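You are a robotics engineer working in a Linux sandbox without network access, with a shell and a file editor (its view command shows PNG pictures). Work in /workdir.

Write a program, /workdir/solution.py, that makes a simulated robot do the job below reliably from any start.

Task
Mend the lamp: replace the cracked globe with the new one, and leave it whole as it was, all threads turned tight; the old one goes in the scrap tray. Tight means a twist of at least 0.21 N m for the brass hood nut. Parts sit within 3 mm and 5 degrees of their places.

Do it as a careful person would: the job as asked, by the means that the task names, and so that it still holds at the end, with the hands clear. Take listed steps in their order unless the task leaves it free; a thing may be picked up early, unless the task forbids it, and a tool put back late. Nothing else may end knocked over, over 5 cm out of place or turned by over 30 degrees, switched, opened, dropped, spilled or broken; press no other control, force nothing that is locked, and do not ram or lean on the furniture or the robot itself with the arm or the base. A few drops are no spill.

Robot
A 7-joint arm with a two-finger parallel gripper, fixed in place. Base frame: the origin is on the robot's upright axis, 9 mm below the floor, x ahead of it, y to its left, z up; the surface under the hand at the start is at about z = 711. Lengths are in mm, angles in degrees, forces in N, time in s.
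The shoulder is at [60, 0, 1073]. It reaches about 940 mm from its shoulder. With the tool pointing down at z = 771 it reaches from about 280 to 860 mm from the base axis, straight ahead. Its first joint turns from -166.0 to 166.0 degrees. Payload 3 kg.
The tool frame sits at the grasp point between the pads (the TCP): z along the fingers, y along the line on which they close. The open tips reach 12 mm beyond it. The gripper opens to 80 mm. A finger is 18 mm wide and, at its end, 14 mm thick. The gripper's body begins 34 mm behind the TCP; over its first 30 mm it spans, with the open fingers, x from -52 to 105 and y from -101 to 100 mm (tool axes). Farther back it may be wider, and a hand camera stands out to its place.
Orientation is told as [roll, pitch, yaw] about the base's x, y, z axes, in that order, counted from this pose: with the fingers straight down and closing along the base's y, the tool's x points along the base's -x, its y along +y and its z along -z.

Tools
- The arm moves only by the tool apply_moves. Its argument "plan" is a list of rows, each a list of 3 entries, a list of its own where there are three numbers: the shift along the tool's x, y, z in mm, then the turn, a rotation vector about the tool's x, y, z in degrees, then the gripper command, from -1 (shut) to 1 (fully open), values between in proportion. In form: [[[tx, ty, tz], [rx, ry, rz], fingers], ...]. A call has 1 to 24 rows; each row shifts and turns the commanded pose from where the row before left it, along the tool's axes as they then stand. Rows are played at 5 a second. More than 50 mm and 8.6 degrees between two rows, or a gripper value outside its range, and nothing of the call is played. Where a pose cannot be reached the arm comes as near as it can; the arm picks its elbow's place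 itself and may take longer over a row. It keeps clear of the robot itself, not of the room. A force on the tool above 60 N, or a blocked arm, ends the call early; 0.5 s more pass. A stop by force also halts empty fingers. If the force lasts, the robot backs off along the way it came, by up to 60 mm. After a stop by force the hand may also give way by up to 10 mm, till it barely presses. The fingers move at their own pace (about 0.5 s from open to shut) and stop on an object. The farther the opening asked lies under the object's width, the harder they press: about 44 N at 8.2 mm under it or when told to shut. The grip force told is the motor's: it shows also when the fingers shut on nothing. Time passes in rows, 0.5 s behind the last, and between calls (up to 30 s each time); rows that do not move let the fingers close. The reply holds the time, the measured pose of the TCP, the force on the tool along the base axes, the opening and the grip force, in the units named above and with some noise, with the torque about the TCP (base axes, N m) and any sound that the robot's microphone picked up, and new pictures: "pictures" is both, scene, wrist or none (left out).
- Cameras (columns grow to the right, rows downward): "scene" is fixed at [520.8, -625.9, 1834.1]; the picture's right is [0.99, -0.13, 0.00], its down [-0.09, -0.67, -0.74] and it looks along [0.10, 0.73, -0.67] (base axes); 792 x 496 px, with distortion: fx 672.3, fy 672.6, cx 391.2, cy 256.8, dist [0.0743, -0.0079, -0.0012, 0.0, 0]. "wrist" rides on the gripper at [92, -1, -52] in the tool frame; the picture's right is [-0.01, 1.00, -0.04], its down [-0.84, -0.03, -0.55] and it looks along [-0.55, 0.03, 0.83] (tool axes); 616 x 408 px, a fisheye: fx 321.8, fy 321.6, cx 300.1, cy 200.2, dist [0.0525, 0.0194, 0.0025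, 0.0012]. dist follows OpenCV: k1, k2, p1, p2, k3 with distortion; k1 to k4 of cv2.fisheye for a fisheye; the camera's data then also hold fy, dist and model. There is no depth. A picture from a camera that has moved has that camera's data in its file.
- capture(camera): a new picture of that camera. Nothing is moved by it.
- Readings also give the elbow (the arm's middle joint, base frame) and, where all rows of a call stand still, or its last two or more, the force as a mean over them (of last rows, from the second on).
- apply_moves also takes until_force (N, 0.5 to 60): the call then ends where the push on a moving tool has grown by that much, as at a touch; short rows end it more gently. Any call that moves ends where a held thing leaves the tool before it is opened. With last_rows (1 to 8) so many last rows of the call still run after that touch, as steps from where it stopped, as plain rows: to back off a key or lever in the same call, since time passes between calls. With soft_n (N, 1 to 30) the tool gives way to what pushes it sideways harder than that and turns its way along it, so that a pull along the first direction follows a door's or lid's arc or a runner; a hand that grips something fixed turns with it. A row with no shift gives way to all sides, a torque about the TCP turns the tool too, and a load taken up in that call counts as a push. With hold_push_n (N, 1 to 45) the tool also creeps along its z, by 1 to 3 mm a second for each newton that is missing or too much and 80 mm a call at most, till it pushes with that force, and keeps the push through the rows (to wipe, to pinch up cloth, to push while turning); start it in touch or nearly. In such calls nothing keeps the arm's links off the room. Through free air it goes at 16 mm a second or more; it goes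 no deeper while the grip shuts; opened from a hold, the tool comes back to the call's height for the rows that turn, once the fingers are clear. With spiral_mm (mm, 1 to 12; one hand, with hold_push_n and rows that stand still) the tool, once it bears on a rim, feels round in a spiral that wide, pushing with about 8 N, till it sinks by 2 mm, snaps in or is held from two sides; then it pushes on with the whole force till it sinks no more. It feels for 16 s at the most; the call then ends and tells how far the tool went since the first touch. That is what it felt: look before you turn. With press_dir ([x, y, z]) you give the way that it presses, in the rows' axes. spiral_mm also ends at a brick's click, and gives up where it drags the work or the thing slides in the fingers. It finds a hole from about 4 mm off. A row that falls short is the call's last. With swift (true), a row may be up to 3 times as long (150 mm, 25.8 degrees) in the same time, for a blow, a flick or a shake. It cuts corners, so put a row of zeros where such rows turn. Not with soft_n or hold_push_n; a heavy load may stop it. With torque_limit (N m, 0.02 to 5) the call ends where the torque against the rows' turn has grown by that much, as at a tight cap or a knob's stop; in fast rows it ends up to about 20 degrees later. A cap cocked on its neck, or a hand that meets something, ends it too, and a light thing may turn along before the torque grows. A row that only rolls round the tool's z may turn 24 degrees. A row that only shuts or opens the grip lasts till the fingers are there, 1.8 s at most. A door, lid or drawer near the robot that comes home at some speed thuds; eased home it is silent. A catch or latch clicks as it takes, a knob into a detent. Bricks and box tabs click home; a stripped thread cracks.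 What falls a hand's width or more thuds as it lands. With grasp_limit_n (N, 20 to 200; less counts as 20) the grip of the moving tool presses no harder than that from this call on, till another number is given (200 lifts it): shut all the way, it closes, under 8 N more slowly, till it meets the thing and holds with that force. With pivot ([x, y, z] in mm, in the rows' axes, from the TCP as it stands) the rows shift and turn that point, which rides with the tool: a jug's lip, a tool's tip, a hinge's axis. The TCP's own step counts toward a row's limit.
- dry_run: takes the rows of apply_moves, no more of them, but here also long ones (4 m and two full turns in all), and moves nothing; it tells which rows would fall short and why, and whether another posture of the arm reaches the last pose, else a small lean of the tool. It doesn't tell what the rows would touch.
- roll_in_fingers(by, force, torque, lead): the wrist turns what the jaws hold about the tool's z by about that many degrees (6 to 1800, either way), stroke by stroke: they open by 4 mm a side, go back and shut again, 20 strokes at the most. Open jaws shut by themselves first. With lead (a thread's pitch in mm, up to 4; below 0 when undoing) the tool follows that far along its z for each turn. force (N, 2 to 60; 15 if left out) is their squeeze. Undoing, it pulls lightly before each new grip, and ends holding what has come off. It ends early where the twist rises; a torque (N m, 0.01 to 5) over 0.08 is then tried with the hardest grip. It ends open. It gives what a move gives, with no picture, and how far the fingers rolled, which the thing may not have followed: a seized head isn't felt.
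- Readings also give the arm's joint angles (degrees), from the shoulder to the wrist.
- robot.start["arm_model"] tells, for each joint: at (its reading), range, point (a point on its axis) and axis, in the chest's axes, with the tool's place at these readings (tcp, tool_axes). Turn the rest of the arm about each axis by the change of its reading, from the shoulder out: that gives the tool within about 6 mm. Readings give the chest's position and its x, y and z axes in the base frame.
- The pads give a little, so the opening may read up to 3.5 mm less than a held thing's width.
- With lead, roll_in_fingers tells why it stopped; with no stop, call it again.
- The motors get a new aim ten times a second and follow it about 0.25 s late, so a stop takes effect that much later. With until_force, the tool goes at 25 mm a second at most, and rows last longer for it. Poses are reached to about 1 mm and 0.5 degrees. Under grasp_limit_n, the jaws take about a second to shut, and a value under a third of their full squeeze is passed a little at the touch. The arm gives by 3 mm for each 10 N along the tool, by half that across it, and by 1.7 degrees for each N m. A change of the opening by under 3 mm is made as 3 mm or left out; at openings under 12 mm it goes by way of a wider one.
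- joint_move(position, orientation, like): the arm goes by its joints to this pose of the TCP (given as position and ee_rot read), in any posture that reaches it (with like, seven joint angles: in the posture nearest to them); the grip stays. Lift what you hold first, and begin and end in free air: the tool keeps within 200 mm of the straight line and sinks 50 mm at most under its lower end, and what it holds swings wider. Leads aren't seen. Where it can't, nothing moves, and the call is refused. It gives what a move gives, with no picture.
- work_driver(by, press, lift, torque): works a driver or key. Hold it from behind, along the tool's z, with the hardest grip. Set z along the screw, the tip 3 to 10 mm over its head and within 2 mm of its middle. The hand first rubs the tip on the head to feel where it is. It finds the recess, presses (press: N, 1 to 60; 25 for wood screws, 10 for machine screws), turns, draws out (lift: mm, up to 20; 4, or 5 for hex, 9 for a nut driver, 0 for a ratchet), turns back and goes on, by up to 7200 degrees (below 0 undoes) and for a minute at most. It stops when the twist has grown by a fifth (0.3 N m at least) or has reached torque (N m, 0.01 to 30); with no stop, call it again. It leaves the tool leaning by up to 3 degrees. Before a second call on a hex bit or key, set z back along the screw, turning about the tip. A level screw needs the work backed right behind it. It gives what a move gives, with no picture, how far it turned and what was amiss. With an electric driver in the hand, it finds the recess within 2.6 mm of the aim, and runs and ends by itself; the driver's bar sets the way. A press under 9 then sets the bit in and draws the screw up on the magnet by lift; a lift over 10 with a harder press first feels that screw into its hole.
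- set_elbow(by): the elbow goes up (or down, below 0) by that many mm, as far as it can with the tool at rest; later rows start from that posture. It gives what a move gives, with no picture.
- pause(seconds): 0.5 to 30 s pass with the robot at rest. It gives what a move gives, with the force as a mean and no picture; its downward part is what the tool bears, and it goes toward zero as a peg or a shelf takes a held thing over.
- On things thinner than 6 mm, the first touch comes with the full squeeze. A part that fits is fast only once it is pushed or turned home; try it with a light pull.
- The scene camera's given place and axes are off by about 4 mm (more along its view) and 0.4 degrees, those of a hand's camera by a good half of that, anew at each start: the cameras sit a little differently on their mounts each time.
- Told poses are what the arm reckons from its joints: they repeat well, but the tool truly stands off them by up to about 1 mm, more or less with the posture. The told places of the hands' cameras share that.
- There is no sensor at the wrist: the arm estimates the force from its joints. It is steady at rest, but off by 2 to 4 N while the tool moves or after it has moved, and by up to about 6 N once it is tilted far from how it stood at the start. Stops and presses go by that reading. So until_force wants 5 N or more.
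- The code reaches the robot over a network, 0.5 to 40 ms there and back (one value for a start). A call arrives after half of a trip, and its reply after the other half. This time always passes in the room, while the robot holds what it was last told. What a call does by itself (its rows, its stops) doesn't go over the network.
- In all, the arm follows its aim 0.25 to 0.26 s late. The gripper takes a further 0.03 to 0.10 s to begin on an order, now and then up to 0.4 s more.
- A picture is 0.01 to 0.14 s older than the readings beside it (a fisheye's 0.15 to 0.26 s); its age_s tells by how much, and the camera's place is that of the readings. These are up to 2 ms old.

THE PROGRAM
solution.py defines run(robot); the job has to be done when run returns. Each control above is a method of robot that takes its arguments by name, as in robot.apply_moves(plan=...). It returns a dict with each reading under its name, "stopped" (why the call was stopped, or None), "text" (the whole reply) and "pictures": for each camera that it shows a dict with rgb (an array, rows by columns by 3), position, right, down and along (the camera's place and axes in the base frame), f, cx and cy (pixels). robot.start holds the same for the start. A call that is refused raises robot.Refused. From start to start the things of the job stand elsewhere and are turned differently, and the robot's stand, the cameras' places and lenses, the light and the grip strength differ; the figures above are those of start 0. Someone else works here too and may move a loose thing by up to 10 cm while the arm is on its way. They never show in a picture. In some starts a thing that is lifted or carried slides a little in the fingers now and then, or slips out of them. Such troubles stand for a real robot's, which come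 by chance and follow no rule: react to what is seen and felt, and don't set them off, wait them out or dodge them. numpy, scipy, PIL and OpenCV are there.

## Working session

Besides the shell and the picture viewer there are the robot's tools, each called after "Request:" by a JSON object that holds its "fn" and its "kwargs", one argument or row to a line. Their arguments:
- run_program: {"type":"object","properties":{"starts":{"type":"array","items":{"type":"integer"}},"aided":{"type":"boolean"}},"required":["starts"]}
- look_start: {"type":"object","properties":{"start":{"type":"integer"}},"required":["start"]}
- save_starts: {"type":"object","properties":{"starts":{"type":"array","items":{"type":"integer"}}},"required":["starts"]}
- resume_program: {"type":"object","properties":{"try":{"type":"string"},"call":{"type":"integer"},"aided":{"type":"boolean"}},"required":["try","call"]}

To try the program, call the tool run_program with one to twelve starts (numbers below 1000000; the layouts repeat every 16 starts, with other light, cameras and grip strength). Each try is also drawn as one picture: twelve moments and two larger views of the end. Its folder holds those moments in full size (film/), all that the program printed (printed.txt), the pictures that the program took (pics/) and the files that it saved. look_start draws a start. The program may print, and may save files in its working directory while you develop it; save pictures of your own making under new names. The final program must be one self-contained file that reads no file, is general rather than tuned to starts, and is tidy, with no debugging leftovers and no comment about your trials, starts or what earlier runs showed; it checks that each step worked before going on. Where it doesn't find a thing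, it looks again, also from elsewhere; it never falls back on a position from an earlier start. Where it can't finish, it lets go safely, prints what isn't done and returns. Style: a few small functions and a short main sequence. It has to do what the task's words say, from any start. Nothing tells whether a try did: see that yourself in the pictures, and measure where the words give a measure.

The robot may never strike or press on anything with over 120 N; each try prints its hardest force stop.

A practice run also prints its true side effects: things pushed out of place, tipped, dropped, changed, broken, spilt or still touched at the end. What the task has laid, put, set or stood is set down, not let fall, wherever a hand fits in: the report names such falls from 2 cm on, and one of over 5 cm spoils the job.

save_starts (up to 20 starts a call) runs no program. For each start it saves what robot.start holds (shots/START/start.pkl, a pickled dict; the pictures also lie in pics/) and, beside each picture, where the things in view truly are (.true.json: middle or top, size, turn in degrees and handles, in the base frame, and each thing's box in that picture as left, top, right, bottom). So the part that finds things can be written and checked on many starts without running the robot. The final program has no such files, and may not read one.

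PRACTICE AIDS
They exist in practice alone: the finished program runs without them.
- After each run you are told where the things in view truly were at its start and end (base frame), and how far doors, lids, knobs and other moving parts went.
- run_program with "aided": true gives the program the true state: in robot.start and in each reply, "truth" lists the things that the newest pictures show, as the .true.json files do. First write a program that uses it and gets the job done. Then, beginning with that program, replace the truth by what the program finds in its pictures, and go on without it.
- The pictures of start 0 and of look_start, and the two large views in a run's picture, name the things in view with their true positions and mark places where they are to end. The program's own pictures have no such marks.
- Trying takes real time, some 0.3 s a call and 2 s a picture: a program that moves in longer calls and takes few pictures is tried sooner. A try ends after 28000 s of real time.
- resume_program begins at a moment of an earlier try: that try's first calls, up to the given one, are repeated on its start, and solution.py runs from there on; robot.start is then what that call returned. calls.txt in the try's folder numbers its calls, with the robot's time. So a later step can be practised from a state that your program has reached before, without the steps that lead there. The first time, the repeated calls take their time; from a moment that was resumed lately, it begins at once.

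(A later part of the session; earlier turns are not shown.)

View /workdir/pics/z.png

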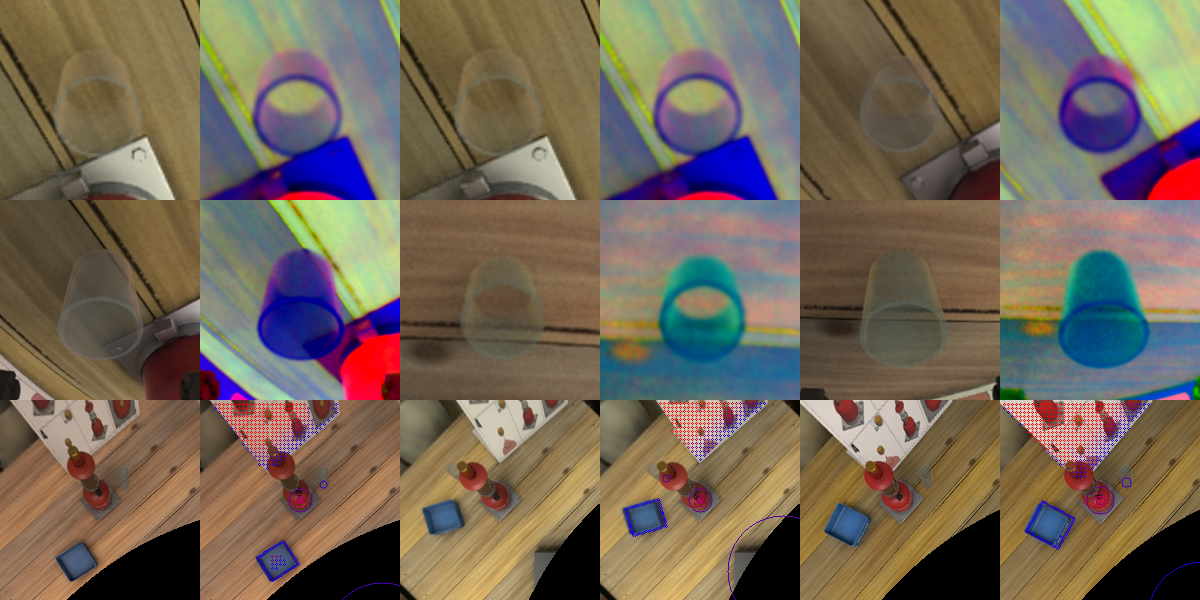

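```bash
cd /workdir/dev && wc -l full.py && sed -n 1,420p full.py
```

```text
852 full.py
"""Mend the camping lamp: swap its cracked globe for the new one and scrap the old one.

Units are mm, degrees, N and N m. The lamp's parts are round, so each is found by matching the outlines
of a few cylinders against the pictures. Heights are measured and checked by touch.
"""
from contextlib import suppress
from dataclasses import dataclass

import cv2
import numpy as np
from numpy.linalg import norm
from scipy.spatial.transform import Rotation

UP = np.array([0.0, 0.0, 1.0])

# Hues, as the first two channels of View.colour give them.
RED, BRASS, BLUE, GLASS = (2.6, 0.1), (1.2, 1.6), (-0.85, -0.3), (-0.5, -0.1)

# The lamp's proportions as cylinders (radius, foot, top) above the table; its width and height are measured.
TANK = [(53.4, 18.5, 62.3)]
GLOBE = [(26, 123, 196), (26, 196, 196)]
HOOD = [(39.7, 190, 192), (17, 204, 216.3)]
NUT = [(12.6, 220.7, 233)]
BULK = [(64, 0, 125), (22, 0, 196), (5, 0, 228)]
LAMP_HEIGHT, ROD_HEIGHT = 233.5, 227.5
THREAD_LENGTH, THREAD_PITCH = 5.3, 1.0
TRAY_FLOOR, TRAY_RIM = 4, 36

TIP, PALM = 12, 34               # the finger tips reach beyond the TCP, the palm stands behind it
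FIRM, LIGHT = 200, 20            # grip limits
LEANS = range(-50, 45, 5)        # of the hand, to stand a fallen part up
STROKE = (-60, 140)              # the yaws, from the lamp's bearing, between which the nut is turned
STROKE_LEAD = THREAD_PITCH * (STROKE[1] - STROKE[0]) / 360
TWIST_AIM, TWIST_LEAST = 0.42, 0.26
SEEN = 0.4                       # the least score of a thing that is really there
TRIES = 10


class Mishap(Exception):
    """A step went wrong, and may be tried again."""


class Stuck(Exception):
    """A step cannot be done."""


# ---------------------------------------------------------------- geometry

def unit(vector):
    return vector / (norm(vector, axis=-1, keepdims=True) + 1e-9)


def grid(*ranges):
    return np.stack(np.meshgrid(*ranges, indexing="ij"), -1).reshape(-1, len(ranges)).astype(float)


def square(centre, half, step):
    """A level grid of places."""
    return centre + grid(np.arange(-half, half, step), np.arange(-half, half, step), [0])


def at(point, z):
    return np.array([point[0], point[1], z])


def apart(a, b):
    """Horizontal distance."""
    return np.hypot(a[..., 0] - b[..., 0], a[..., 1] - b[..., 1])


def direction(heading, tilt=90.0):
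    """The unit vector that is tilted from upright toward a heading."""
    heading, tilt = np.radians(np.broadcast_arrays(heading, tilt))
    return np.stack([np.cos(heading) * np.sin(tilt), np.sin(heading) * np.sin(tilt), np.cos(tilt)], -1)


def heading_of(vector):
    return np.degrees(np.arctan2(vector[1], vector[0]))


def angle(a, b):
    return np.degrees(np.arccos(np.clip(a @ b, -1, 1)))


def tool_axes(pose):
    """A pose is the TCP (3 values), the swing of the fingers out of plumb (2) and the yaw."""
    turn = Rotation.from_rotvec(at(pose[3:], 0), degrees=True) * Rotation.from_rotvec(pose[5] * UP, degrees=True)
    return turn.as_matrix() * [-1, 1, -1]


def scaled(shape, wide, tall, origin=0.0):
    return [(radius * wide, (foot - origin) * tall, (top - origin) * tall) for radius, foot, top in shape]


def outline(eye, centre, axis, radius, half, samples):
    """Points on a cylinder's outline as seen from the eye, and the way out of it at each."""
    along = np.sum((eye - centre) * axis, -1, keepdims=True)
    across = eye - centre - along * axis
    graze = np.arccos(np.minimum(1, radius / norm(across, axis=-1, keepdims=True)))
    arc, side = (np.linspace(-1, 1, 2 * n + 1)[1::2, None] for n in (samples, samples // 2))
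    ends = [np.where(end * along > half, np.pi + arc * (np.pi - graze), arc * graze) for end in (-1, 1)]
    turn = np.concatenate(ends + [graze + 0 * side, -graze + 0 * side], 1, dtype=np.float32)
    level = np.concatenate([0 * arc - 1, 0 * arc + 1, side, side])
    radial = np.cos(turn) * unit(across) + np.sin(turn) * np.cross(axis, unit(across))
    return centre + radius * radial + level * half * axis, unit(radial + np.trunc(level) * axis)


# ---------------------------------------------------------------- seeing

class View:
    """A picture and its camera. colour holds two log ratios, which shade leaves alone, and a little brightness."""

    def __init__(self, picture, shift=(0, 0, 0)):
        self.lens = picture
        self.axes = np.array([picture["right"], picture["down"], picture["along"]], float).T
        self.eye = picture["position"] + self.axes @ shift
        self.light = np.log(cv2.GaussianBlur(np.float32(picture["rgb"]), (0, 0), 0.7) + 10)
        self.colour = self.light @ np.float32([[2, 0, 0.08], [-2, 1, 0.08], [0, -1, 0.08]])

    def project(self, points):
        lens = self.lens
        x, y, z = np.moveaxis(np.float32((points - self.eye) @ self.axes), -1, 0)
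        side = np.sqrt(x * x + y * y) + 1e-6
        ray, terms = np.minimum(np.arctan2(side, z), 1.4), lens["dist"][:4]
        if lens["model"] != "fisheye":
            ray, terms = np.tan(np.minimum(ray, 0.9)), terms[:2]
        gain = ray * np.polyval(np.float32([*terms[::-1], 1]), ray * ray) / side
        return np.float32(np.stack([lens["cx"] + lens["f"] * gain * x, lens["cy"] + lens["fy"] * gain * y], -1))

    def read(self, image, points):
        """The image's values where a table of points appears; NaN outside the picture."""
        return np.concatenate([cv2.remap(image, self.project(points[first:first + 30000]), None, cv2.INTER_LINEAR,
                                         borderValue=(np.nan,) * 3) for first in range(0, len(points), 30000)])

    def contrast(self, hue, inside, outside):
        """How much nearer to the hue the inside points are. Without a hue, any change that is alike all round."""
        inner, outer = self.read(self.colour, inside), self.read(self.colour, outside)
        if hue:
            return norm(outer[..., :2] - np.float32(hue), axis=-1) - norm(inner[..., :2] - np.float32(hue), axis=-1)
        change = inner - outer
        usual = unit(np.nansum(change / (norm(change, axis=-1, keepdims=True) + 0.05), 1, keepdims=True))
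        return np.sum(change * usual, -1)

    def match(self, hue, shape, centre, axis, blur, samples=10):
        """For each pose, how clearly the hue begins at the shape's outline: from -1 to 1."""
        centre, axis, scores = np.reshape(centre, (-1, 1, 3)), np.reshape(axis, (-1, 1, 3)), []
        for radius, foot, top in shape:
            middle = centre + axis * (foot + top) / 2
            points, outward = outline(self.eye, middle, axis, radius, (top - foot) / 2, samples)
            band = outward * (blur + 1.3 * norm(middle - self.eye, axis=-1, keepdims=True) / self.lens["f"])
            step = self.contrast(hue, points - band, points + band) - 0.04
            scores.append(np.nan_to_num(step / (abs(step) + 0.3 / (1 + 3 * blur)), nan=-0.2).mean(1))
        return np.mean(scores, 0)


@dataclass(eq=False)
class Part:
    name: str
    hue: tuple
    shape: list           # cylinders about its centre
    tilts: tuple          # at which it can rest
    height: float
    width: float          # where it is gripped
    hold: float           # the TCP's height over its centre
    seat: np.ndarray      # its centre on the lamp
    centre: np.ndarray    # None while its place is unknown
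    axis: np.ndarray

    @property
    def radius(self):
        return self.shape[0][0]

    def depth(self, axis):
        """How far the part reaches below its centre."""
        return abs(axis[..., 2]) * self.height / 2 + np.hypot(axis[..., 0], axis[..., 1]) * self.radius

    def match(self, views, centre, axis, blur):
        """How sharply each pose fits."""
        return np.sort([view.match(self.hue, self.shape, centre, axis, blur) for view in views], 0)[-3:].mean(0)

    def shows(self, views, centre, axis, slack=0.12):
        """How much of the main outline shows in each pose, in the views that hide it least."""
        scores = [view.match(self.hue, self.shape[:1], centre, axis, slack * self.radius, 6) for view in views]
        return np.sort(scores, 0)[-3:].mean(0)

    def wrong_way_round(self, view, centre, axis):
        """For the nut, which can rest on either end: its closed end looks plain, its open one does not."""
        radius, foot, top = self.shape[0]
        closed, across = (view.eye - centre) @ axis > 0, unit(np.cross(axis, view.eye - centre))
        patch = grid(*[np.linspace(-0.4, 0.4, 9) * radius] * 2) @ [across, np.cross(axis, across)]
        light = view.read(view.light[..., 1], (centre + axis * (top if closed else foot) + patch)[None])
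        if 180 in self.tilts and abs(axis[2]) > .5: DBG("rough", axis[2], round(100 * np.std(light), 1))
        return 180 in self.tilts and closed != (np.std(light) < 0.06)


def lamp_parts(base, wide, tall):
    """The nut, the hood, the cracked globe and the new globe of a lamp of this size."""
    def part(name, hue, shape, tilts, foot, top, width, grip, seated=True):
        middle = (foot + top) / 2
        seat = base + UP * middle * tall
        return Part(name, hue, scaled(shape, wide, tall, middle), tilts, (top - foot) * tall, width * wide,
                    grip - middle * tall, seat, seat if seated else None, UP)
    over_rod = ROD_HEIGHT * tall + 2 - PALM
    return (part("nut", BRASS, NUT, (0, 90, 180), 216.3, LAMP_HEIGHT, 26, 216.3 * tall + TIP + 3),
            part("hood", RED, HOOD, (0,), 190, 216.3, 34, 203.3 * tall + TIP + 1),
            part("cracked globe", None, GLOBE, (0, 90), 123, 196, 52, over_rod),
            part("new globe", GLASS, GLOBE, (0, 90), 123, 196, 52, over_rod, seated=False))


def refine(score, guess, spread, blur, rounds=14):
    """Cross-entropy search for the values with the best score; the blur shrinks as it closes in."""
    random, values, cover = np.random.default_rng(0), np.array(guess, float), np.diag(np.square(spread))
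    for fade in np.linspace(1, 0, rounds) ** 2:
        trials = random.multivariate_normal(values, cover, 32 * len(values))
        best = trials[np.argsort(-score(trials, blur * fade))[:4 * len(values)]]
        cover = 0.3 * cover + 0.7 * (best - values).T @ (best - values) / len(best)
        values = best.mean(0)
    return values, score(values[None], 0)[0]


def guess_lamp(views, hand):
    """The place below the hand's level at which a red tank and a red hood show best in all views."""
    places = grid(np.arange(-300, 950, 20), np.arange(-900, 901, 20), hand[2] - np.arange(280, 650, 20))
    places = places[abs(np.hypot(places[:, 0], places[:, 1]) - 650) < 320]
    aside, high, sign = np.array([[-35, 45, 1], [35, 45, 1], [0, 35, 1], [-22, 197, 1], [22, 197, 1],
                                  [-80, 45, -1], [80, 45, -1], [-60, 197, -1], [60, 197, -1]]).T
    score = 0
    for view in views:
        red = np.clip((view.colour[..., 0] - 0.9) / 0.6, 0, 1)
        across = unit(np.cross(places - view.eye, UP))[:, None]
        score += np.nan_to_num(view.read(red, places[:, None] + aside[:, None] * across + high[:, None] * UP)) @ sign
    return np.median(places[score > score.max() - 0.3], 0)


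def fit_lamp(views, guess, spread, blur):
    """Fit the lamp's base (3 values), its width and height factors, and the camera's shift on its mount (3)."""
    def score(trials, blur):
        wide, tall = trials.T[3:5, :, None, None]
        return np.mean([view.match(hue, scaled(shape[:1], wide, tall), trials[:, :3] - trials[:, 5:] @ view.axes.T,
                                   UP, blur)
                        for view in views for hue, shape in ((RED, TANK), (RED, HOOD), (None, NUT))], 0)
    values, _ = refine(score, [*guess, 0, 0, 0], spread, blur, rounds=24)
    DBG("lamp", values, _, score(values[None], blur / 3)[0])
    if score(values[None], blur / 3)[0] < SEEN:
        raise Mishap("the lamp does not show")
    return values


def fit_resting(views, part, place):
    """Fit a part that stands or lies near a place on a level surface: score, centre and axis."""
    def pose(trials):
        axis = direction(trials[..., 2], trials[..., 3])
        return np.stack([trials[..., 0], trials[..., 1], place[2] + part.depth(axis)], -1), axis
    fits = [refine(lambda trials, blur: part.match(views, *pose(trials), blur), [*place[:2], heading, tilt],
                   [8, 8, 30, 0], 0.25 * part.radius)
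            for tilt in part.tilts for heading in ((0, 90, 180, 270) if tilt == 90 else (0,))]
    centre, axis = pose(max(fits, key=lambda fit: fit[1] - 0.15 * part.wrong_way_round(views[-1], *pose(fit[0])))[0])
    DBG("fit", part.name, centre, axis, np.array([f[1] for f in fits]), part.shows(views, centre, axis))
    return part.shows(views, centre, axis)[0], centre, axis


def scan_table(views, part, places):
    """The poses in which a part seems to rest at any of the places, best first."""
    score, fits = part.shows(views, places + UP * part.height / 2, UP, 0.35), []
    for _ in range(5):
        place = places[score.argmax()]
        score[apart(places, place) < 3 * part.radius] = -1
        fits.append(fit_resting(views, part, place))
    fits.sort(key=lambda fit: -fit[0])
    return [(centre, axis) for shown, centre, axis in fits if shown > SEEN and apart(places, centre).min() < 8]


def find_tray(views, near):
    """The corners of the blue tray that stands near a place, or None."""
    cells = square(near + UP * TRAY_RIM / 2, 520, 4).reshape(260, 260, 3)
    unlike = np.array([norm(view.read(view.colour, cells)[..., :2] - BLUE, axis=-1) for view in views])
    blue = 3 * np.sum(unlike < 0.55, 0) > np.sum(np.isfinite(unlike), 0)
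    blue = cv2.morphologyEx(np.uint8(blue), cv2.MORPH_OPEN, np.ones((3, 3)))
    patches = cv2.findContours(blue, cv2.RETR_EXTERNAL, cv2.CHAIN_APPROX_SIMPLE)[0]
    for patch in sorted(patches, key=cv2.contourArea, reverse=True):
        box = cv2.minAreaRect(np.float32(cells[patch[:, 0, 1], patch[:, 0, 0], :2]))
        if 90 < min(box[1]) and max(box[1]) < 200:
            DBG("tray", np.array(box[0]), np.array(box[1]))
            return np.array([at(corner, near[2]) for corner in cv2.boxPoints(box)])
    return None


def card_columns(views, places, inward):
    """Columns (x, y, radius, top) that cover the standing leaflet, which leans away from the robot."""
    lines, votes = places[:, None] + np.arange(0, 130, 10)[:, None] * inward, []
    for view in views:
        blue = view.light[..., 2]
        paper = (blue > np.median(blue) + 0.35) & (norm(view.colour[..., :2], axis=-1) < 0.45)
        paper = cv2.morphologyEx(np.float32(paper), cv2.MORPH_OPEN, np.ones((2, 2)))
        votes.append(view.read(cv2.morphologyEx(paper, cv2.MORPH_CLOSE, np.ones((35, 35))), lines) > 0.5)
    card = np.sum(votes, 0) >= 2
    return [(x, y, 10, z + 23 * row.sum()) for (x, y, z), row in zip(places, card) if row[0]]


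# ---------------------------------------------------------------- moving

class Arm:
    """Moves the arm. aim is the commanded pose, held the width of what the fingers carry."""

    def __init__(self, robot):
        self.robot, self.reading = robot, robot.start
        self.shoulder = np.add(robot.start["chest position"], robot.start["arm_model"]["point"][0])
        self.aim, self.lean, self.fingers, self.held = self.measured(), 0, 1.0, 0

    @property
    def position(self):
        return np.array(self.reading["position"], float)

    def bearing(self, point):
        return heading_of(point[:3] - self.shoulder)

    def wound(self, point, yaw):
        """The same yaw, counted within the range of the last joint."""
        least = self.bearing(point) - 135
        return least + (yaw - least) % 360

    def measured(self):
        turn = Rotation.from_euler("xyz", self.reading["ee_rot"], degrees=True)
        swing = unit(np.cross(UP, turn.apply(UP))) * angle(UP, turn.apply(UP))
        yaw = (Rotation.from_rotvec(-swing, degrees=True) * turn).as_rotvec(degrees=True)[2]
        return np.array([*self.position, *swing[:2], self.wound(self.position, yaw)])

    def wrist(self, pose):
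        along = tool_axes(pose)[:, 2]
        inward = self.shoulder - pose[:3]
        return pose[:3] - 207 * along + 88 * unit(inward - (inward @ along) * along)

    def pose(self, point, yaw, lean=0):
        """The fingers lean toward the yaw as asked, and outward as far as it takes to reach the point."""
        pose = np.array([*point[:3], *lean * direction(yaw - 90)[:2], self.wound(point, yaw)])
        for _ in range(90):
            if norm(self.wrist(pose) - self.shoulder) < 715:
                break
            pose[3:5] += 0.5 * direction(self.bearing(point) - 90)[:2]
        return pose

    def rows(self, goal, count):
        poses, rows = np.linspace(self.aim, goal, count + 1), []
        for last, pose in zip(poses, poses[1:]):
            back = tool_axes(last).T
            turn = Rotation.from_matrix(back @ tool_axes(pose)).as_rotvec(degrees=True)
            rows.append([*np.round([back @ (pose - last)[:3], turn], 5).tolist(), self.fingers])
        return rows

    def reaches(self, pose):
        return "fall short" not in self.robot.dry_run(plan=self.rows(pose, 12))["text"]

    def play(self, rows, **options):
        """Play rows; whether they ended early, which is a mishap unless an option asks for it."""
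        self.reading = self.robot.apply_moves(plan=rows, **options)
        stop = self.reading["stopped"] or ("out of reach" if "out of reach" in self.reading["text"] else "")
        slipped = self.held and self.reading["grip_width"] < self.held - 6
        if stop and "until_force" in options and apart(self.aim, self.position) < 3:
            self.aim[2] = self.position[2]
        elif stop or slipped or "spiral_mm" in options:
            self.aim = self.measured()
        if slipped:
            self.held = 0
            raise Mishap("it slipped out of the fingers")
        if stop and not options:
            raise Mishap(f"the arm stopped: {stop}")
        return bool(stop)

    def move(self, point, yaw=None, lean=None, step=35, **options):
        """Go along a straight line; whether a touch ended it."""
        self.lean = self.lean if lean is None else lean
        goal = self.pose(point, self.aim[5] if yaw is None else yaw, self.lean)
        shift, swing, spin = map(norm, np.split(goal - self.aim, [3, 5]))
        rows = self.rows(goal, int(max(shift / step, (swing + spin) / (8 if shift + swing else 20))) + 1)
        self.aim = goal
        return any(self.play(rows[first:first + 24], **options) for first in range(0, len(rows), 24))

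    def lift(self, by, **options):
        return self.move(self.aim[:3] + by * UP, **options)

    def grip(self, width, force=FIRM):
        self.fingers, self.held = float(np.clip(width / 40 - 1, -1, 1)), 0
        self.play(self.rows(self.aim, 3), grasp_limit_n=force)
        return self.reading["grip_width"]

    def grasp(self, width):
        found = self.grip(width - 25)
        if not -6 < found - width < 3:
            raise Mishap("the fingers missed it")
        self.held = found

    def touch(self, lowest):
        """Go down till the hand rests on something or is at the lowest level; its height then."""
        for _ in range(60):
            touched = self.move(at(self.aim, min(lowest, self.aim[2])), step=3, until_force=6)
            self.lift(-3)
            if self.position[2] > self.aim[2] + 1.6 or not touched:
                break
        level = self.position[2]
        self.move(at(self.aim, level))
        return level

    def feel_for_hole(self):
        self.play(self.rows(self.aim, 3), hold_push_n=8, spiral_mm=4)

    def comes_free(self):
        """Pull lightly at what is gripped; if it stays fast, ease off again."""
        rest, level = self.aim[:3], self.position[2]
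        for pull, rise in ((4, 0.7), (8, 4)):
            self.move(at(rest, level + pull), step=2)
            if self.position[2] < level + rise:
                self.move(rest)
                return False
        return True


def hand_points(opening):
    """Points on the outside of the fingers, the gripper's body and the camera, in the tool's frame."""
    levels = (-PALM, -90)
    return np.vstack([grid((-9, 9), (-opening / 2 - 14, opening / 2 + 14), (TIP, -PALM)),
```

```bash
cd /workdir/dev && sed -n 420,900p full.py
```

```text
    return np.vstack([grid((-9, 9), (-opening / 2 - 14, opening / 2 + 14), (TIP, -PALM)),
                      grid((-32, 0, 32), np.linspace(-102, 102, 7), levels),
                      grid((-52,), np.linspace(-50, 50, 5), levels),
                      grid((60, 86, 112), (-25, 0, 25), levels)])


# ---------------------------------------------------------------- the job

class Job:
    """What is known of the table, and the steps of the work."""

    def __init__(self, robot):
        self.robot, self.arm = robot, Arm(robot)
        self.home, self.camera_shift = self.arm.position, np.zeros(3)
        self.card, self.tray, self.load = [], None, np.array([0 * UP, -UP])

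    def set_lamp(self, values):
        self.base, self.size, self.camera_shift = values[:3], values[3:5], values[5:]
        self.table, self.bearing = values[2], self.arm.bearing(values)
        self.parts = self.nut, self.hood, self.old, self.new = lamp_parts(self.base, *self.size)

    # ------------------------------------------------------------ looking

    def look(self, camera="wrist"):
        self.robot.pause(seconds=0.5)  # pictures lag behind the arm
        return View(self.robot.capture(camera=camera)["pictures"][camera], self.camera_shift * (camera == "wrist"))

    def survey(self, place):
        """Three views of a place from high up, and the scene camera's."""
        arm, views = self.arm, []
        bearing, distance = arm.bearing(place), np.clip(apart(place, arm.shoulder) - 200, 330, 700)
        middle = at(arm.shoulder, self.home[2]) + distance * direction(bearing)
        arm.move(at(arm.aim, self.home[2]))
        for aside in (0, 180, -180):
            point = middle + aside * direction(bearing + 90)
            if arm.reaches(arm.pose(point, bearing)):
                arm.move(point, bearing, 0)
            views.append(self.look())
        return views + [self.look("scene")]

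    def map_table(self, views):
        places = square(self.base, 450, 18)
        self.card = card_columns(views[:3], places[apart(places, self.base) > 120], -direction(self.bearing))
        self.tray = find_tray(views, self.base)
        for pose in scan_table(views, self.new, self.free_places(self.new, self.base))[:1]:
            self.new.centre, self.new.axis = pose

    def measure_lamp(self, place):
        """Fit the lamp from afar and from all round, then once more with its top and the table found by touch."""
        far, near = self.survey(place), []
        self.set_lamp(fit_lamp(far[:3], [*guess_lamp(far, self.home), 1, 1], [12, 12, 12, .05, .05, 0, 0, 0], 12))
        for yaw in self.bearing + np.array([-80, 170, 85, 0]):
            self.travel(self.base - 15 * (direction(self.bearing) + direction(yaw)), yaw)
            near.append(self.look())
        self.set_lamp(fit_lamp(near, [*self.base, *self.size], [6, 6, 0, .03, .02, 2, 2, 2], 8))
        self.map_table(far)
        top = self.top() + self.feel(self.nut, 25)
        self.travel(*self.free_spot(self.nut), gap=50)
        table = self.arm.touch(self.table - 25) - TIP
        self.set_lamp(fit_lamp(near, [*at(self.base, table), self.size[0], (top - table) / LAMP_HEIGHT],
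                               [3, 3, 0, .02, 0, 2, 2, 2], 5))
        self.map_table(far)

    def find_lamp(self):
        views = [View(picture) for picture in self.robot.start["pictures"].values()]
        for turn in (None, 0, -50, 50, -100):
            try:
                if turn is not None:
                    views = self.survey(self.arm.shoulder + 600 * direction(self.arm.bearing(self.home) + turn))
                return self.measure_lamp(guess_lamp(views, self.home))
            except Mishap as mishap:
                print(f"Looking again: {mishap}.")
        raise Stuck("the lamp was not found")

    def lookouts(self):
        """Surveys of ever more of the table: the place looked at and the views."""
        for out, aside in ((0, 0), (-200, 0), (200, 0), (-150, 330), (-150, -330)):
            place = self.base + out * direction(self.bearing) + aside * direction(self.bearing + 90)
            yield place, self.survey(place)

    def free_places(self, part, near):
        """The places on the table at which the part might be."""
        places = square(near, 440, 4 + part.radius / 7)
        places = places[(apart(places, self.base) < 620) & (apart(places, self.arm.shoulder) < 950)]
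        for column in self.obstacles(part):
            places = places[apart(places, column) > 0.85 * column[2] + 0.7 * part.radius]
        return places

    def approach(self, part):
        """Come down over a part on the table, fitting its pose on the way; whether it is there to be taken."""
        views = []
        for gap in (np.inf, 50):
            grasp = self.best_grasp(part, [0])
            if not grasp:
                return False
            self.travel(*grasp, gap=gap)
            self.arm.grip(80)
            views.append(self.look())
            _, part.centre, part.axis = fit_resting(views, part, at(part.centre, self.table))
            DBG("close", part.name, part.shows(views[-1:], part.centre, part.axis)[0])
            if part.shows(views[-1:], part.centre, part.axis)[0] < SEEN / 2:
                return False
        return True

    def search(self, part):
        """Find a part anew: on the lamp by touch, or else on the table."""
        proud = self.feel(part)
        if proud > -3:
            part.centre, part.axis = part.seat + proud * UP, UP
            return
        for place, views in self.lookouts():
            for part.centre, part.axis in scan_table(views, part, self.free_places(part, place))[:3]:
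                if self.approach(part):
                    return
        part.centre = None
        raise Stuck(f"the {part.name} is nowhere within sight and reach")

    # ------------------------------------------------------------ keeping clear

    def top(self):
        return self.table + LAMP_HEIGHT * self.size[1]

    def on_lamp(self, part):
        return apart(part.centre, self.base) < 1

    def others(self, part):
        return [other for other in self.parts if other is not part and other.centre is not None]

    def obstacles(self, part):
        """Columns (x, y, radius, top) round the robot's stand and all on the table but the part."""
        columns = self.card + [(*self.arm.shoulder[:2], 260, self.arm.shoulder[2] - 320)]
        columns += [(*self.base[:2], radius, self.table + top) for radius, _, top in scaled(BULK, *self.size)]
        columns += [(*other.centre[:2], other.radius + other.height / 4 * (1 - abs(other.axis[2])),
                     other.centre[2] + other.depth(other.axis)) for other in self.others(part)]
        if self.tray is not None:
            rim = np.linspace(self.tray, np.roll(self.tray, 1, 0), 16).reshape(-1, 3)
            columns += [(x, y, 4, self.table + TRAY_RIM) for x, y, _ in rim]
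        return np.array(columns)

    def room(self, pose, hand, columns):
        """How far the hand and the wrist stay from the columns; below zero if they would meet the table."""
        axes, wrist = tool_axes(pose), self.arm.wrist(pose)
        joints = [pose[:3] - 140 * axes[:, 2], pose[:3] - 220 * axes[:, 2], wrist,
                  wrist + 75 * direction(self.arm.bearing(pose) + 90)]
        points = np.vstack([pose[:3] + hand @ axes.T, joints])
        radii = np.repeat([0, 55], [len(hand), len(joints)])
        if min(points[:, 2] - radii) < self.table + 2:
            return -1
        beside, above = apart(points[:, None], columns) - columns[:, 2], points[:, 2:] - columns[:, 3]
        return min(np.hypot(beside.clip(0), above.clip(0)).min(1) - radii)

    def choose(self, part, options):
        """Of the options (cost, point, yaw, lean), the cheapest that has room and is in reach, or None."""
        hand, columns, rated = hand_points(part.width + 20), self.obstacles(part), []
        for cost, *option in options:
            pose = self.arm.pose(*option)
            room, wound = self.room(pose, hand, columns), pose[5] - self.arm.bearing(pose)
            if room > 1 and -105 < wound < 195:
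                rated.append((cost + 0.05 * abs(wound) + 400 / min(room, 45), option, pose))
        rated.sort(key=lambda entry: entry[0])
        DBG("choose", *[x for c, o, p in rated[:1] for x in (round(c), o[0], round(o[1]), o[2], round(self.room(p, hand, columns)))])
        return next((option for _, option, pose in rated[:60] if self.arm.reaches(pose)), None)

    def best_grasp(self, part, leans):
        """A part that has fallen over is taken with a lean, so that the hand can stand it up afterwards."""
        tilt, options = angle(part.axis, UP), []
        yaws = (heading_of(part.axis) + np.array([0, 180]) if 45 < tilt < 135
                else self.arm.bearing(part.centre) + np.arange(0, 360, 10))
        for yaw, lean in grid(yaws, leans if tilt > 45 else [0]):
            axis, point = part.axis, part.centre + part.hold * UP
            if tilt > 45:
                point = at(part.centre, max(part.centre[2], self.table + TIP + 6))
            if tilt > 45 and part is self.new:
                axis = direction(yaw)
                point += (part.height / 2 - 16) * axis
            options.append((angle(axis, direction(yaw, -lean)), point, yaw, lean))
        return self.choose(part, options)

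    def set_down_options(self, part, places, leans):
        """Ways to rest the held part at one of the places (cost, place), as steady and upright as can be."""
        for cost, place in places:
            for yaw, lean in grid(self.arm.bearing(place) + np.arange(-60, 121, 30), leans):
                offset, axis = self.load @ tool_axes(self.arm.pose(place, yaw, lean)).T
                point, tilt = place + part.depth(axis) * UP - offset, angle(axis, UP)
                unsteady = abs(tilt - 90 * round(tilt / 90))
                yield cost + tilt + 2 * unsteady, at(point, max(point[2], place[2] + TIP + 5)), yaw, lean

    def free_spot(self, part):
        """How to set the held part down on the robot's side of the lamp."""
        places = [(0.04 * (distance + abs(turn)), self.base - distance * direction(self.bearing + turn))
                  for distance, turn in grid((160, 210), range(-120, 121, 20))]
        taken = [other.centre for other in self.others(part)] + ([] if self.tray is None else [self.tray.mean(0)])
        places = [(cost, place) for cost, place in places
                  if 390 < apart(place, self.arm.shoulder) < 750 and all(apart(place, t) > 110 for t in taken)]
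        spot = self.choose(part, self.set_down_options(part, places, [0] if self.plumb() else LEANS))
        if not spot:
            raise Stuck(f"there is no room to set the {part.name} down")
        return spot

    def plumb(self):
        """Whether the held part's axis lies along the fingers."""
        return angle(self.load[1], -UP) < 2

    def cruise(self):
        """The level at which the hand and what it holds pass over the lamp."""
        hanging = self.carried.hold + self.carried.height / 2 if self.arm.held else 0
        return self.top() + max(50, hanging + 20)

    def rise(self):
        if self.arm.aim[2] < self.cruise() - 1:
            self.arm.move(at(self.arm.aim, self.cruise()))

    def travel(self, point, yaw, lean=0, gap=np.inf):
        """Go to the gap above a point: straight if the hand is nearly there, or else by way of the cruise level."""
        arm, end = self.arm, at(point, min(point[2] + gap, self.cruise()))
        if np.any(abs(arm.pose(end, yaw, lean) - arm.aim) > (12, 12, np.inf, 12, 12, 15)):
            self.rise()
            arm.move(at(point, self.cruise()), yaw, lean)
        if not np.allclose(arm.aim, arm.pose(end, yaw, lean)):
            arm.move(end, yaw, lean)

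    # ------------------------------------------------------------ taking and putting

    def feel(self, part, below=4):
        """How far the part's top stands above its place on the lamp, by touch."""
        level = part.seat[2] + part.height / 2 + TIP
        self.travel(part.seat, self.bearing)
        self.arm.grip(part.width - 13)
        proud = self.arm.touch(level - below) - level
        DBG("feel", part.name, proud)
        self.rise()
        return proud

    def take(self, part):
        arm = self.arm
        if part.centre is None or not (self.on_lamp(part) or self.approach(part)):
            self.search(part)
        grasp = ((part.centre + part.hold * UP, self.bearing, 0) if self.on_lamp(part)
                 else self.best_grasp(part, [0] if part is self.old else LEANS))
        if not grasp:
            raise Mishap("there is no room for the hand")
        self.travel(*grasp, gap=50)
        arm.grip(part.width + 20)
        if arm.move(*grasp, step=5, until_force=12) and arm.position[2] > grasp[0][2] + 8:
            raise Mishap("the fingers met something on their way down")
        if part is self.nut and self.on_lamp(part):
            self.unscrew()
        arm.grasp(part.width)
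        self.load = np.array([part.centre - grasp[0], part.axis]) @ tool_axes(arm.aim)
        if part is self.new and self.load[1, 2] > 0:
            self.load[1] *= -1  # a globe may stand on either end
        self.carried, part.centre = part, None
        arm.lift(part.height + 25, step=6)

    def set_down(self, part, point, yaw, lean):
        self.travel(point, yaw, lean, gap=85)
        if not -10 < self.arm.touch(point[2] - 10) - point[2] < 22:
            self.tray = None
            raise Mishap("it did not come to rest where it should")
        offset, axis = self.load @ tool_axes(self.arm.aim).T
        part.axis = direction(heading_of(axis), 90 * round(angle(axis, UP) / 90))
        part.centre = at(point + offset, self.table + part.depth(part.axis))
        self.let_go(part)

    def let_go(self, part):
        self.arm.grip(part.width + 20)
        self.arm.lift(35, step=10)
        self.rise()

    def park(self, part):
        self.set_down(part, *self.free_spot(part))

    def look_into_tray(self):
        """Look at the tray from above, following it if it has been moved; the views."""
        lookouts = self.lookouts()
        for _ in range(TRIES):
            if self.tray is None:
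                place, views = next(lookouts, (self.base, []))
                self.tray = find_tray(views, place) if views else None
                continue
            middle, views = at(self.tray.mean(0), self.table), []
            for yaw in self.arm.bearing(middle) + np.array([-25, 25]):
                self.travel(middle - 40 * direction(yaw), yaw)
                views.append(self.look())
            self.tray = find_tray(views, middle)
            if self.tray is not None and apart(self.tray.mean(0), middle) < 25:
                return views
        raise Stuck("the scrap tray was not found")

    def in_tray(self, part):
        views = self.look_into_tray()
        places = square(self.tray.mean(0) + TRAY_FLOOR * UP, 70, 4)
        margins = [cv2.pointPolygonTest(np.float32(self.tray[:, :2]), place[:2], True) for place in places]
        return bool(scan_table(views, part, places[np.array(margins) > part.radius]))

    def scrap(self, part):
        self.look_into_tray()
        spot = self.choose(part, self.set_down_options(part, [(0, self.tray.mean(0) + TRAY_FLOOR * UP)], [0]))
        if not spot:
            raise Stuck("the scrap tray is out of reach")
        self.set_down(part, *spot)
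        if not self.in_tray(part):
            raise Mishap("it does not show in the tray")

    def lower_onto_lamp(self, part, yaw, proud=0.0):
        """Lower the held part over the rod till it rests; if it stands high, feel round for the way in."""
        level = part.seat[2] + part.hold + proud
        self.travel(part.seat, yaw)
        high = self.arm.touch(level - 5) - level
        if 2.5 < high < 30:
            self.arm.feel_for_hole()
            high = self.arm.touch(level - 5) - level
        DBG("high", part.name, high)
        if high > 9:
            raise Mishap("it does not go down into its place")

    def seat(self, part):
        self.lower_onto_lamp(part, self.bearing)
        self.let_go(part)
        if abs(self.feel(part)) > 2:
            raise Mishap("it does not sit right")
        part.centre, part.axis = part.seat, UP

    # ------------------------------------------------------------ the nut

    def regrip_nut(self, proud, yaw):
        """Open the fingers and bring them round the nut, which stands so far above its place."""
        self.arm.grip(self.nut.width + 16)
        self.arm.move(self.nut.seat + (self.nut.hold + np.clip(proud, 0, THREAD_LENGTH)) * UP)
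        self.arm.move(self.arm.aim, self.bearing + yaw)

    def unscrew(self):
        for stroke in range(24):
            self.regrip_nut(self.nut.centre[2] - self.nut.seat[2] + stroke * STROKE_LEAD, STROKE[0])
            self.arm.grip(0)
            self.arm.move(self.arm.aim, self.bearing + STROKE[1])
            if self.arm.comes_free():
                return
        raise Mishap("it does not come off the rod")

    def twist(self):
        """Turn a little further; the torque about the rod."""
        self.arm.move(self.arm.aim, self.arm.aim[5] - 3)
        return self.arm.reading["wrist_torque"][2]

    def tighten(self):
        """Turn the nut in small steps with a firm grip; the twist that it bore, as a mean of the noisy readings."""
        self.regrip_nut(0, 110)
        idle = np.mean([self.twist() for _ in range(12)])
        self.arm.grip(0)
        twists = [self.twist() - idle for _ in range(6)]
        while len(twists) < 32 and np.mean(twists[-6:]) < TWIST_AIM:
            twists.append(self.twist() - idle)
        DBG("twists", idle, np.array(twists))
        self.let_go(self.nut)
        return np.mean(twists[len(twists) // 2:])

    def screw_on(self, nut):
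        arm = self.arm
        self.lower_onto_lamp(nut, self.bearing + STROKE[1], THREAD_LENGTH)
        arm.lift(-2)
        arm.move(arm.aim, self.bearing + STROKE[0])
        arm.lift(1)
        if arm.comes_free():
            raise Mishap("its thread did not catch")
        proud = THREAD_LENGTH - STROKE_LEAD
        for _ in range(3):
            for level in np.arange(proud, -STROKE_LEAD, -STROKE_LEAD):
                self.regrip_nut(level, STROKE[1])
                arm.grip(0, LIGHT)
                arm.move(arm.aim, self.bearing + STROKE[0])
            twist, proud = self.tighten(), self.feel(nut)
            if abs(proud) < 1.5 and twist > TWIST_LEAST:
                return
        raise Mishap("it does not run down") if abs(proud) >= 1.5 else Stuck(f"the nut bore only {twist:.2f} N m")

    # ------------------------------------------------------------ whole steps

    def bring(self, part, put):
        """Take a part and put it somewhere. After a mishap, or if it hangs askew, it is set down and taken anew."""
        for _ in range(TRIES):
            try:
                if self.arm.held:
                    self.park(part)
                self.take(part)
                if self.plumb() or part is self.old:
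                    return put(part)
            except Mishap as mishap:
                print(f"Trying the {part.name} again: {mishap}.")
                part.centre = None
                if not self.arm.held:
                    self.arm.grip(part.width + 20)
        raise Stuck(f"the {part.name} could not be put in its place")

    def discard(self, part):
        """Bring a part to the tray; one that has slipped into it where the fingers cannot follow is left there."""
        try:
            self.bring(part, self.scrap)
        except Stuck:
            if self.arm.held or not self.in_tray(part):
                raise

    def stand_back(self):
        """Set down whatever is still held, and take the hand well clear."""
        arm = self.arm
        with suppress(Mishap, Stuck):
            if arm.held:
                self.park(self.carried)
        with suppress(Mishap):
            if arm.held:
                arm.touch(self.table)
            arm.grip(min(80, arm.reading["grip_width"] + 20))
            arm.move(at(arm.aim, self.home[2]))


def run(robot):
    job = Job(robot)
    steps = [("find the lamp", job.find_lamp),
             ("take off the nut", lambda: job.bring(job.nut, job.park)),
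             ("take off the hood", lambda: job.bring(job.hood, job.park)),
             ("scrap the cracked globe", lambda: job.discard(job.old)),
             ("fit the new globe", lambda: job.bring(job.new, job.seat)),
             ("put the hood back", lambda: job.bring(job.hood, job.seat)),
             ("screw the nut tight", lambda: job.bring(job.nut, job.screw_on))]
    for index, (name, step) in enumerate(steps):
        try:
            step()
        except (Mishap, Stuck, robot.Refused) as reason:
            print(f"Stopped, because {reason}. Not done: {', '.join(name for name, _ in steps[index:])}.")
            break
    else:
        print("The lamp is mended, and the cracked globe is in the scrap tray.")
    job.stand_back()
```

```bash
cd /workdir/dev && cat logwrap.py ed.py lg.sh ev.sh rp.py data.py; ls /workdir /workdir/runs 2>/dev/null | head -80
```

```text
# ---- development only: logs every call, and keeps pictures with the truth ----
import pickle as _pickle, sys as _sys, time as _time, traceback as _tb
np.set_printoptions(precision=2, suppress=True, linewidth=400)
class _Log:
    def __init__(s, robot):
        s._r = robot; s.start = robot.start; s.Refused = robot.Refused; s.pics = []; s.n = 0; s.last = {}; s.lines = []; s.T = {}; s.hook = None
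        s.lines.append('start' + s._keep(robot.start, 'start')); s.T0 = dict(s.T)
    def _keep(s, r, where):
        for c, p in (r.get('pictures') or {}).items():
            q = dict(p); q['png'] = cv2.imencode('.png', q.pop('rgb'))[1]
            s.pics.append(dict(pic=q, cam=c, n=s.n, where=where, truth=r.get('truth'), reading={k: r.get(k) for k in ('position', 'ee_rot', 'grip_width', 'grasp_force')}))
        out = ''
        for t in r.get('truth') or []:
            s.T[t['name']] = t
            k = t['name'] + ('' if 'centre' in t else ' top'); v = ([int(x) for x in t.get('centre', t.get('top'))], int(t['yaw']), t.get('tilt'))
            if s.last.get(k) != v: out += f' |{k} {v}'
            s.last[k] = v
        return out
    def __getattr__(s, name):
        def f(**kw):
            fr = _sys._getframe(1); st = []
            while fr and len(st) < 12 and fr.f_code.co_name != 'run':
                st.append(fr.f_code.co_name); fr = fr.f_back
            where = '>'.join([x for x in st[::-1] if x not in ('play', '<genexpr>', '<listcomp>', 'bring', 'move', 'find_lamp')][-3:])
            if s.hook: s.hook(s, name, kw, st)
            r = getattr(s._r, name)(**kw); s.n += 1
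            if 'position' in r: s.reading = r
            tr = s._keep(r, where)
            skip = ('time', 'position', 'ee_rot', 'ft_force', 'wrist_torque', 'grip_width', 'grasp_force', 'joint', 'elbow', 'chest', 'mean force')
            extra = [l[:200].split('; the commanded')[0].replace('the force on the tool changed by as much as was asked', 'touch') for l in r['text'].split('\n') if not l.startswith(skip)]
            opts = {k: v for k, v in kw.items() if k != 'plan'}
            if name == 'capture': s.lines.append(f"#{s.n} {where} pic{len(s.pics) - 1}{tr}")
            elif name == 'dry_run': s.lines.append(f"#{s.n} dry {r['text'][:100]}")
            else: s.lines.append(f"#{s.n} {where} {opts or ''} t{r.get('time')} p{r.get('position')} {r.get('ee_rot')} F{r.get('ft_force')} Tz{(r.get('wrist_torque') or [0])[-1]} w{r.get('grip_width')}/{r.get('grasp_force')} {extra or ''}{tr} q{[int(q) for q in r.get('joint angles', [])]}")
            return r
        return f
_run = run
_print = print
def run(robot):
    global print, DBG
    log = _Log(robot); t0 = _time.time(); log.hook = globals().get('_hook')
    def print(*a):
        log.lines.append('>> ' + ' '.join(str(x) for x in a) + f' #{log.n}')
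    def DBG(*a):
        log.lines.append('   ' + ' '.join(str(round(float(x), 2) if isinstance(x, (float, np.floating)) else x) for x in a))
    try:
        _run(log)
    except Exception:
        print(_tb.format_exc()[-700:]); raise
    finally:
        open('log.txt', 'w').write('\n'.join(log.lines) + '\n')
        _pickle.dump(log.pics, open('pics.pkl', 'wb'))
        _print([l[3:] for l in log.lines if l.startswith('>>')][-6:], 'real', round(_time.time() - t0))
import re
P='/workdir/dev/full.py'
class Ed:
    def __enter__(s): s.s=open(P).read(); return s
    def __exit__(s,t,*a):
        if t is None: open(P,'w').write(s.s)
    def rep(s,a,b):
        assert s.s.count(a)==1,(s.s.count(a),a); s.s=s.s.replace(a,b)
    def fn(s,name,new):
        m=re.search(r'^( *)def '+name+r'\(',s.s,re.M); ind=len(m[1]); a=m.start()
        e=re.search(r'\n+(?= {0,%d}\S)'%ind,s.s[m.end():]); b=m.end()+e.start() if e else len(s.s.rstrip('\n'))
        s.s=s.s[:a]+new.strip('\n')+s.s[b:]
#!/bin/bash
# lg.sh run from to
awk -v a=$2 -v b=$3 '/^#/{n=substr($1,2)+0} n>=a && n<=b' /workdir/runs/$1/log.txt | sed -e "s/{'grasp_limit_n': \([0-9]*\)}/g\1/; s/{'until_force': \([0-9.]*\)}/uf\1/; s/ t[0-9.]* p/ /; s/stopped in row/row/; s/, /,/g; s/brass hood //; s/lamp hood/hood/" | cut -c1-${4:-230}
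#!/bin/bash
# ev.sh run from to regex width
/workdir/dev/lg.sh $1 $2 $3 900 | grep -E "$4" | sed -E 's/ q\[[-0-9,]*\]//; s/ Tz[-0-9.]*//; s/  +/ /g' | cut -c1-${5:-170}
import sys,time,pickle,re,glob,os,types; import data; from data import load; import full; from full import *
np.set_printoptions(precision=2,suppress=True,linewidth=200)
L=[]; full.DBG=lambda *a:L.append(a)
def replay(r):
    d=load(r); log=open(f'/workdir/runs/{r}/log.txt').read()
    p=np.array(re.findall(r'   lamp \[([^]]*)\]',log)[-1].split(),float)
    s,_=data.shot(int(r.split('start')[1])%16)
    job=Job(types.SimpleNamespace(start=s,dry_run=lambda plan:{'text':''})); job.set_lamp(p); T={}
    for e in d: e['v']=View(e['pic'],p[5:]*(e['cam']=='wrist')); T={**T,**e['T']}; e['A']=T
    return job,d
def crop(e,c,R=24,n=128,im=None):
    v=e['v']; c=np.array(c,float); u=v.project(c[None,None])[0,0]; s=R*v.lens['f']/norm(c-v.eye)
    M=np.float32([[2*s/n,0,u[0]-s],[0,2*s/n,u[1]-s]])
    return cv2.warpAffine(e['pic']['rgb'] if im is None else im,M,(n,n),flags=cv2.WARP_INVERSE_MAP|cv2.INTER_CUBIC)
def runs(*pre): return [os.path.basename(x) for p in pre for x in sorted(glob.glob(f'/workdir/runs/{p}_*'))]
import pickle, glob, json, cv2, numpy as np, os
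def load(run):
    out = []
    for e in pickle.load(open(f'/workdir/runs/{run}/pics.pkl', 'rb')):
        p = dict(e['pic']); p['rgb'] = cv2.imdecode(p.pop('png'), 1); e = dict(e); e['pic'] = p
        e['T'] = {t['name']: t for t in (e['truth'] or []) }
        out.append(e)
    return out
def shot(n):
    s = pickle.load(open(f'/workdir/shots/{n}/start.pkl', 'rb'))
    T = {}
    for f in sorted(glob.glob(f'/workdir/shots/{n}/pics/*.true.json')):
        j = json.load(open(f))
        for t in (j if isinstance(j, list) else j.get('things', j)): T[t['name']] = t
    return s, T
def save(name, rgb):
    cv2.imwrite(f'/workdir/pics/{name}.png', rgb[..., ::-1] if rgb.ndim == 3 else rgb)
def grid(ims, cols, name='z', scale=1.0):
    ims = [np.dstack([i] * 3) if i.ndim == 2 else i for i in ims]
    h = max(i.shape[0] for i in ims); w = max(i.shape[1] for i in ims)
    ims = [cv2.copyMakeBorder(np.ascontiguousarray(i), 0, h - i.shape[0], 0, w - i.shape[1], cv2.BORDER_CONSTANT) for i in ims]
    while len(ims) % cols: ims.append(np.zeros_like(ims[0]))
    g = np.vstack([np.hstack(ims[k:k + cols]) for k in range(0, len(ims), cols)])
    if scale != 1: g = cv2.resize(g, None, fx=scale, fy=scale, interpolation=cv2.INTER_AREA if scale < 1 else cv2.INTER_CUBIC)
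    save(name, g)
RUNS=['007_start1','007_start5','007_start8','007_start10','008_start2','008_start3','008_start6','008_start15']+[f'011_start{r}' for r in (4,7,9,11,12,13,14,24)]
def lamp_truth(d):
    T = {}
    for e in d[:6][::-1]: T.update(e['T'])
    return lamp_of(T)
def lamp_of(T):
    tz = T['new globe']['foot_top_z'][0] if 'new globe' in T else None
    z = T['cracked globe']['foot_top_z'] + T['lamp hood']['foot_top_z'] + T['brass hood nut']['foot_top_z'][1:]
    h = [123, 196, 190, 216.3, 233.5]
    if tz is not None: z.append(tz); h.append(0)
    sz, tz = np.polyfit(h, z, 1)
    return np.array([*T['lamp hood']['centre'][:2], tz]), T['lamp hood']['size'][0] / 80, sz
/workdir:
dev
pics
runs
shots
solution.py
start0

/workdir/runs:
002_start0
003_start0
004_start0
005_start0
006_start0
007_start1
007_start10
007_start5
007_start8
008_start10
008_start15
008_start2
008_start3
008_start5
008_start6
009_start1
009_start10
009_start16
009_start17
009_start18
009_start2
009_start23
009_start3
010_start10
011_start11
011_start12
011_start13
011_start14
011_start24
011_start4
011_start7
011_start9
012_start11
012_start12
012_start8
013_start11
013_start12
013_start8
014_start10
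014_start15
014_start6
014_start8
017_start103
017_start104
017_start105
017_start107
017_start109
017_start112
017_start113
017_start114
017_start115
017_start116
017_start117
017_start127
```

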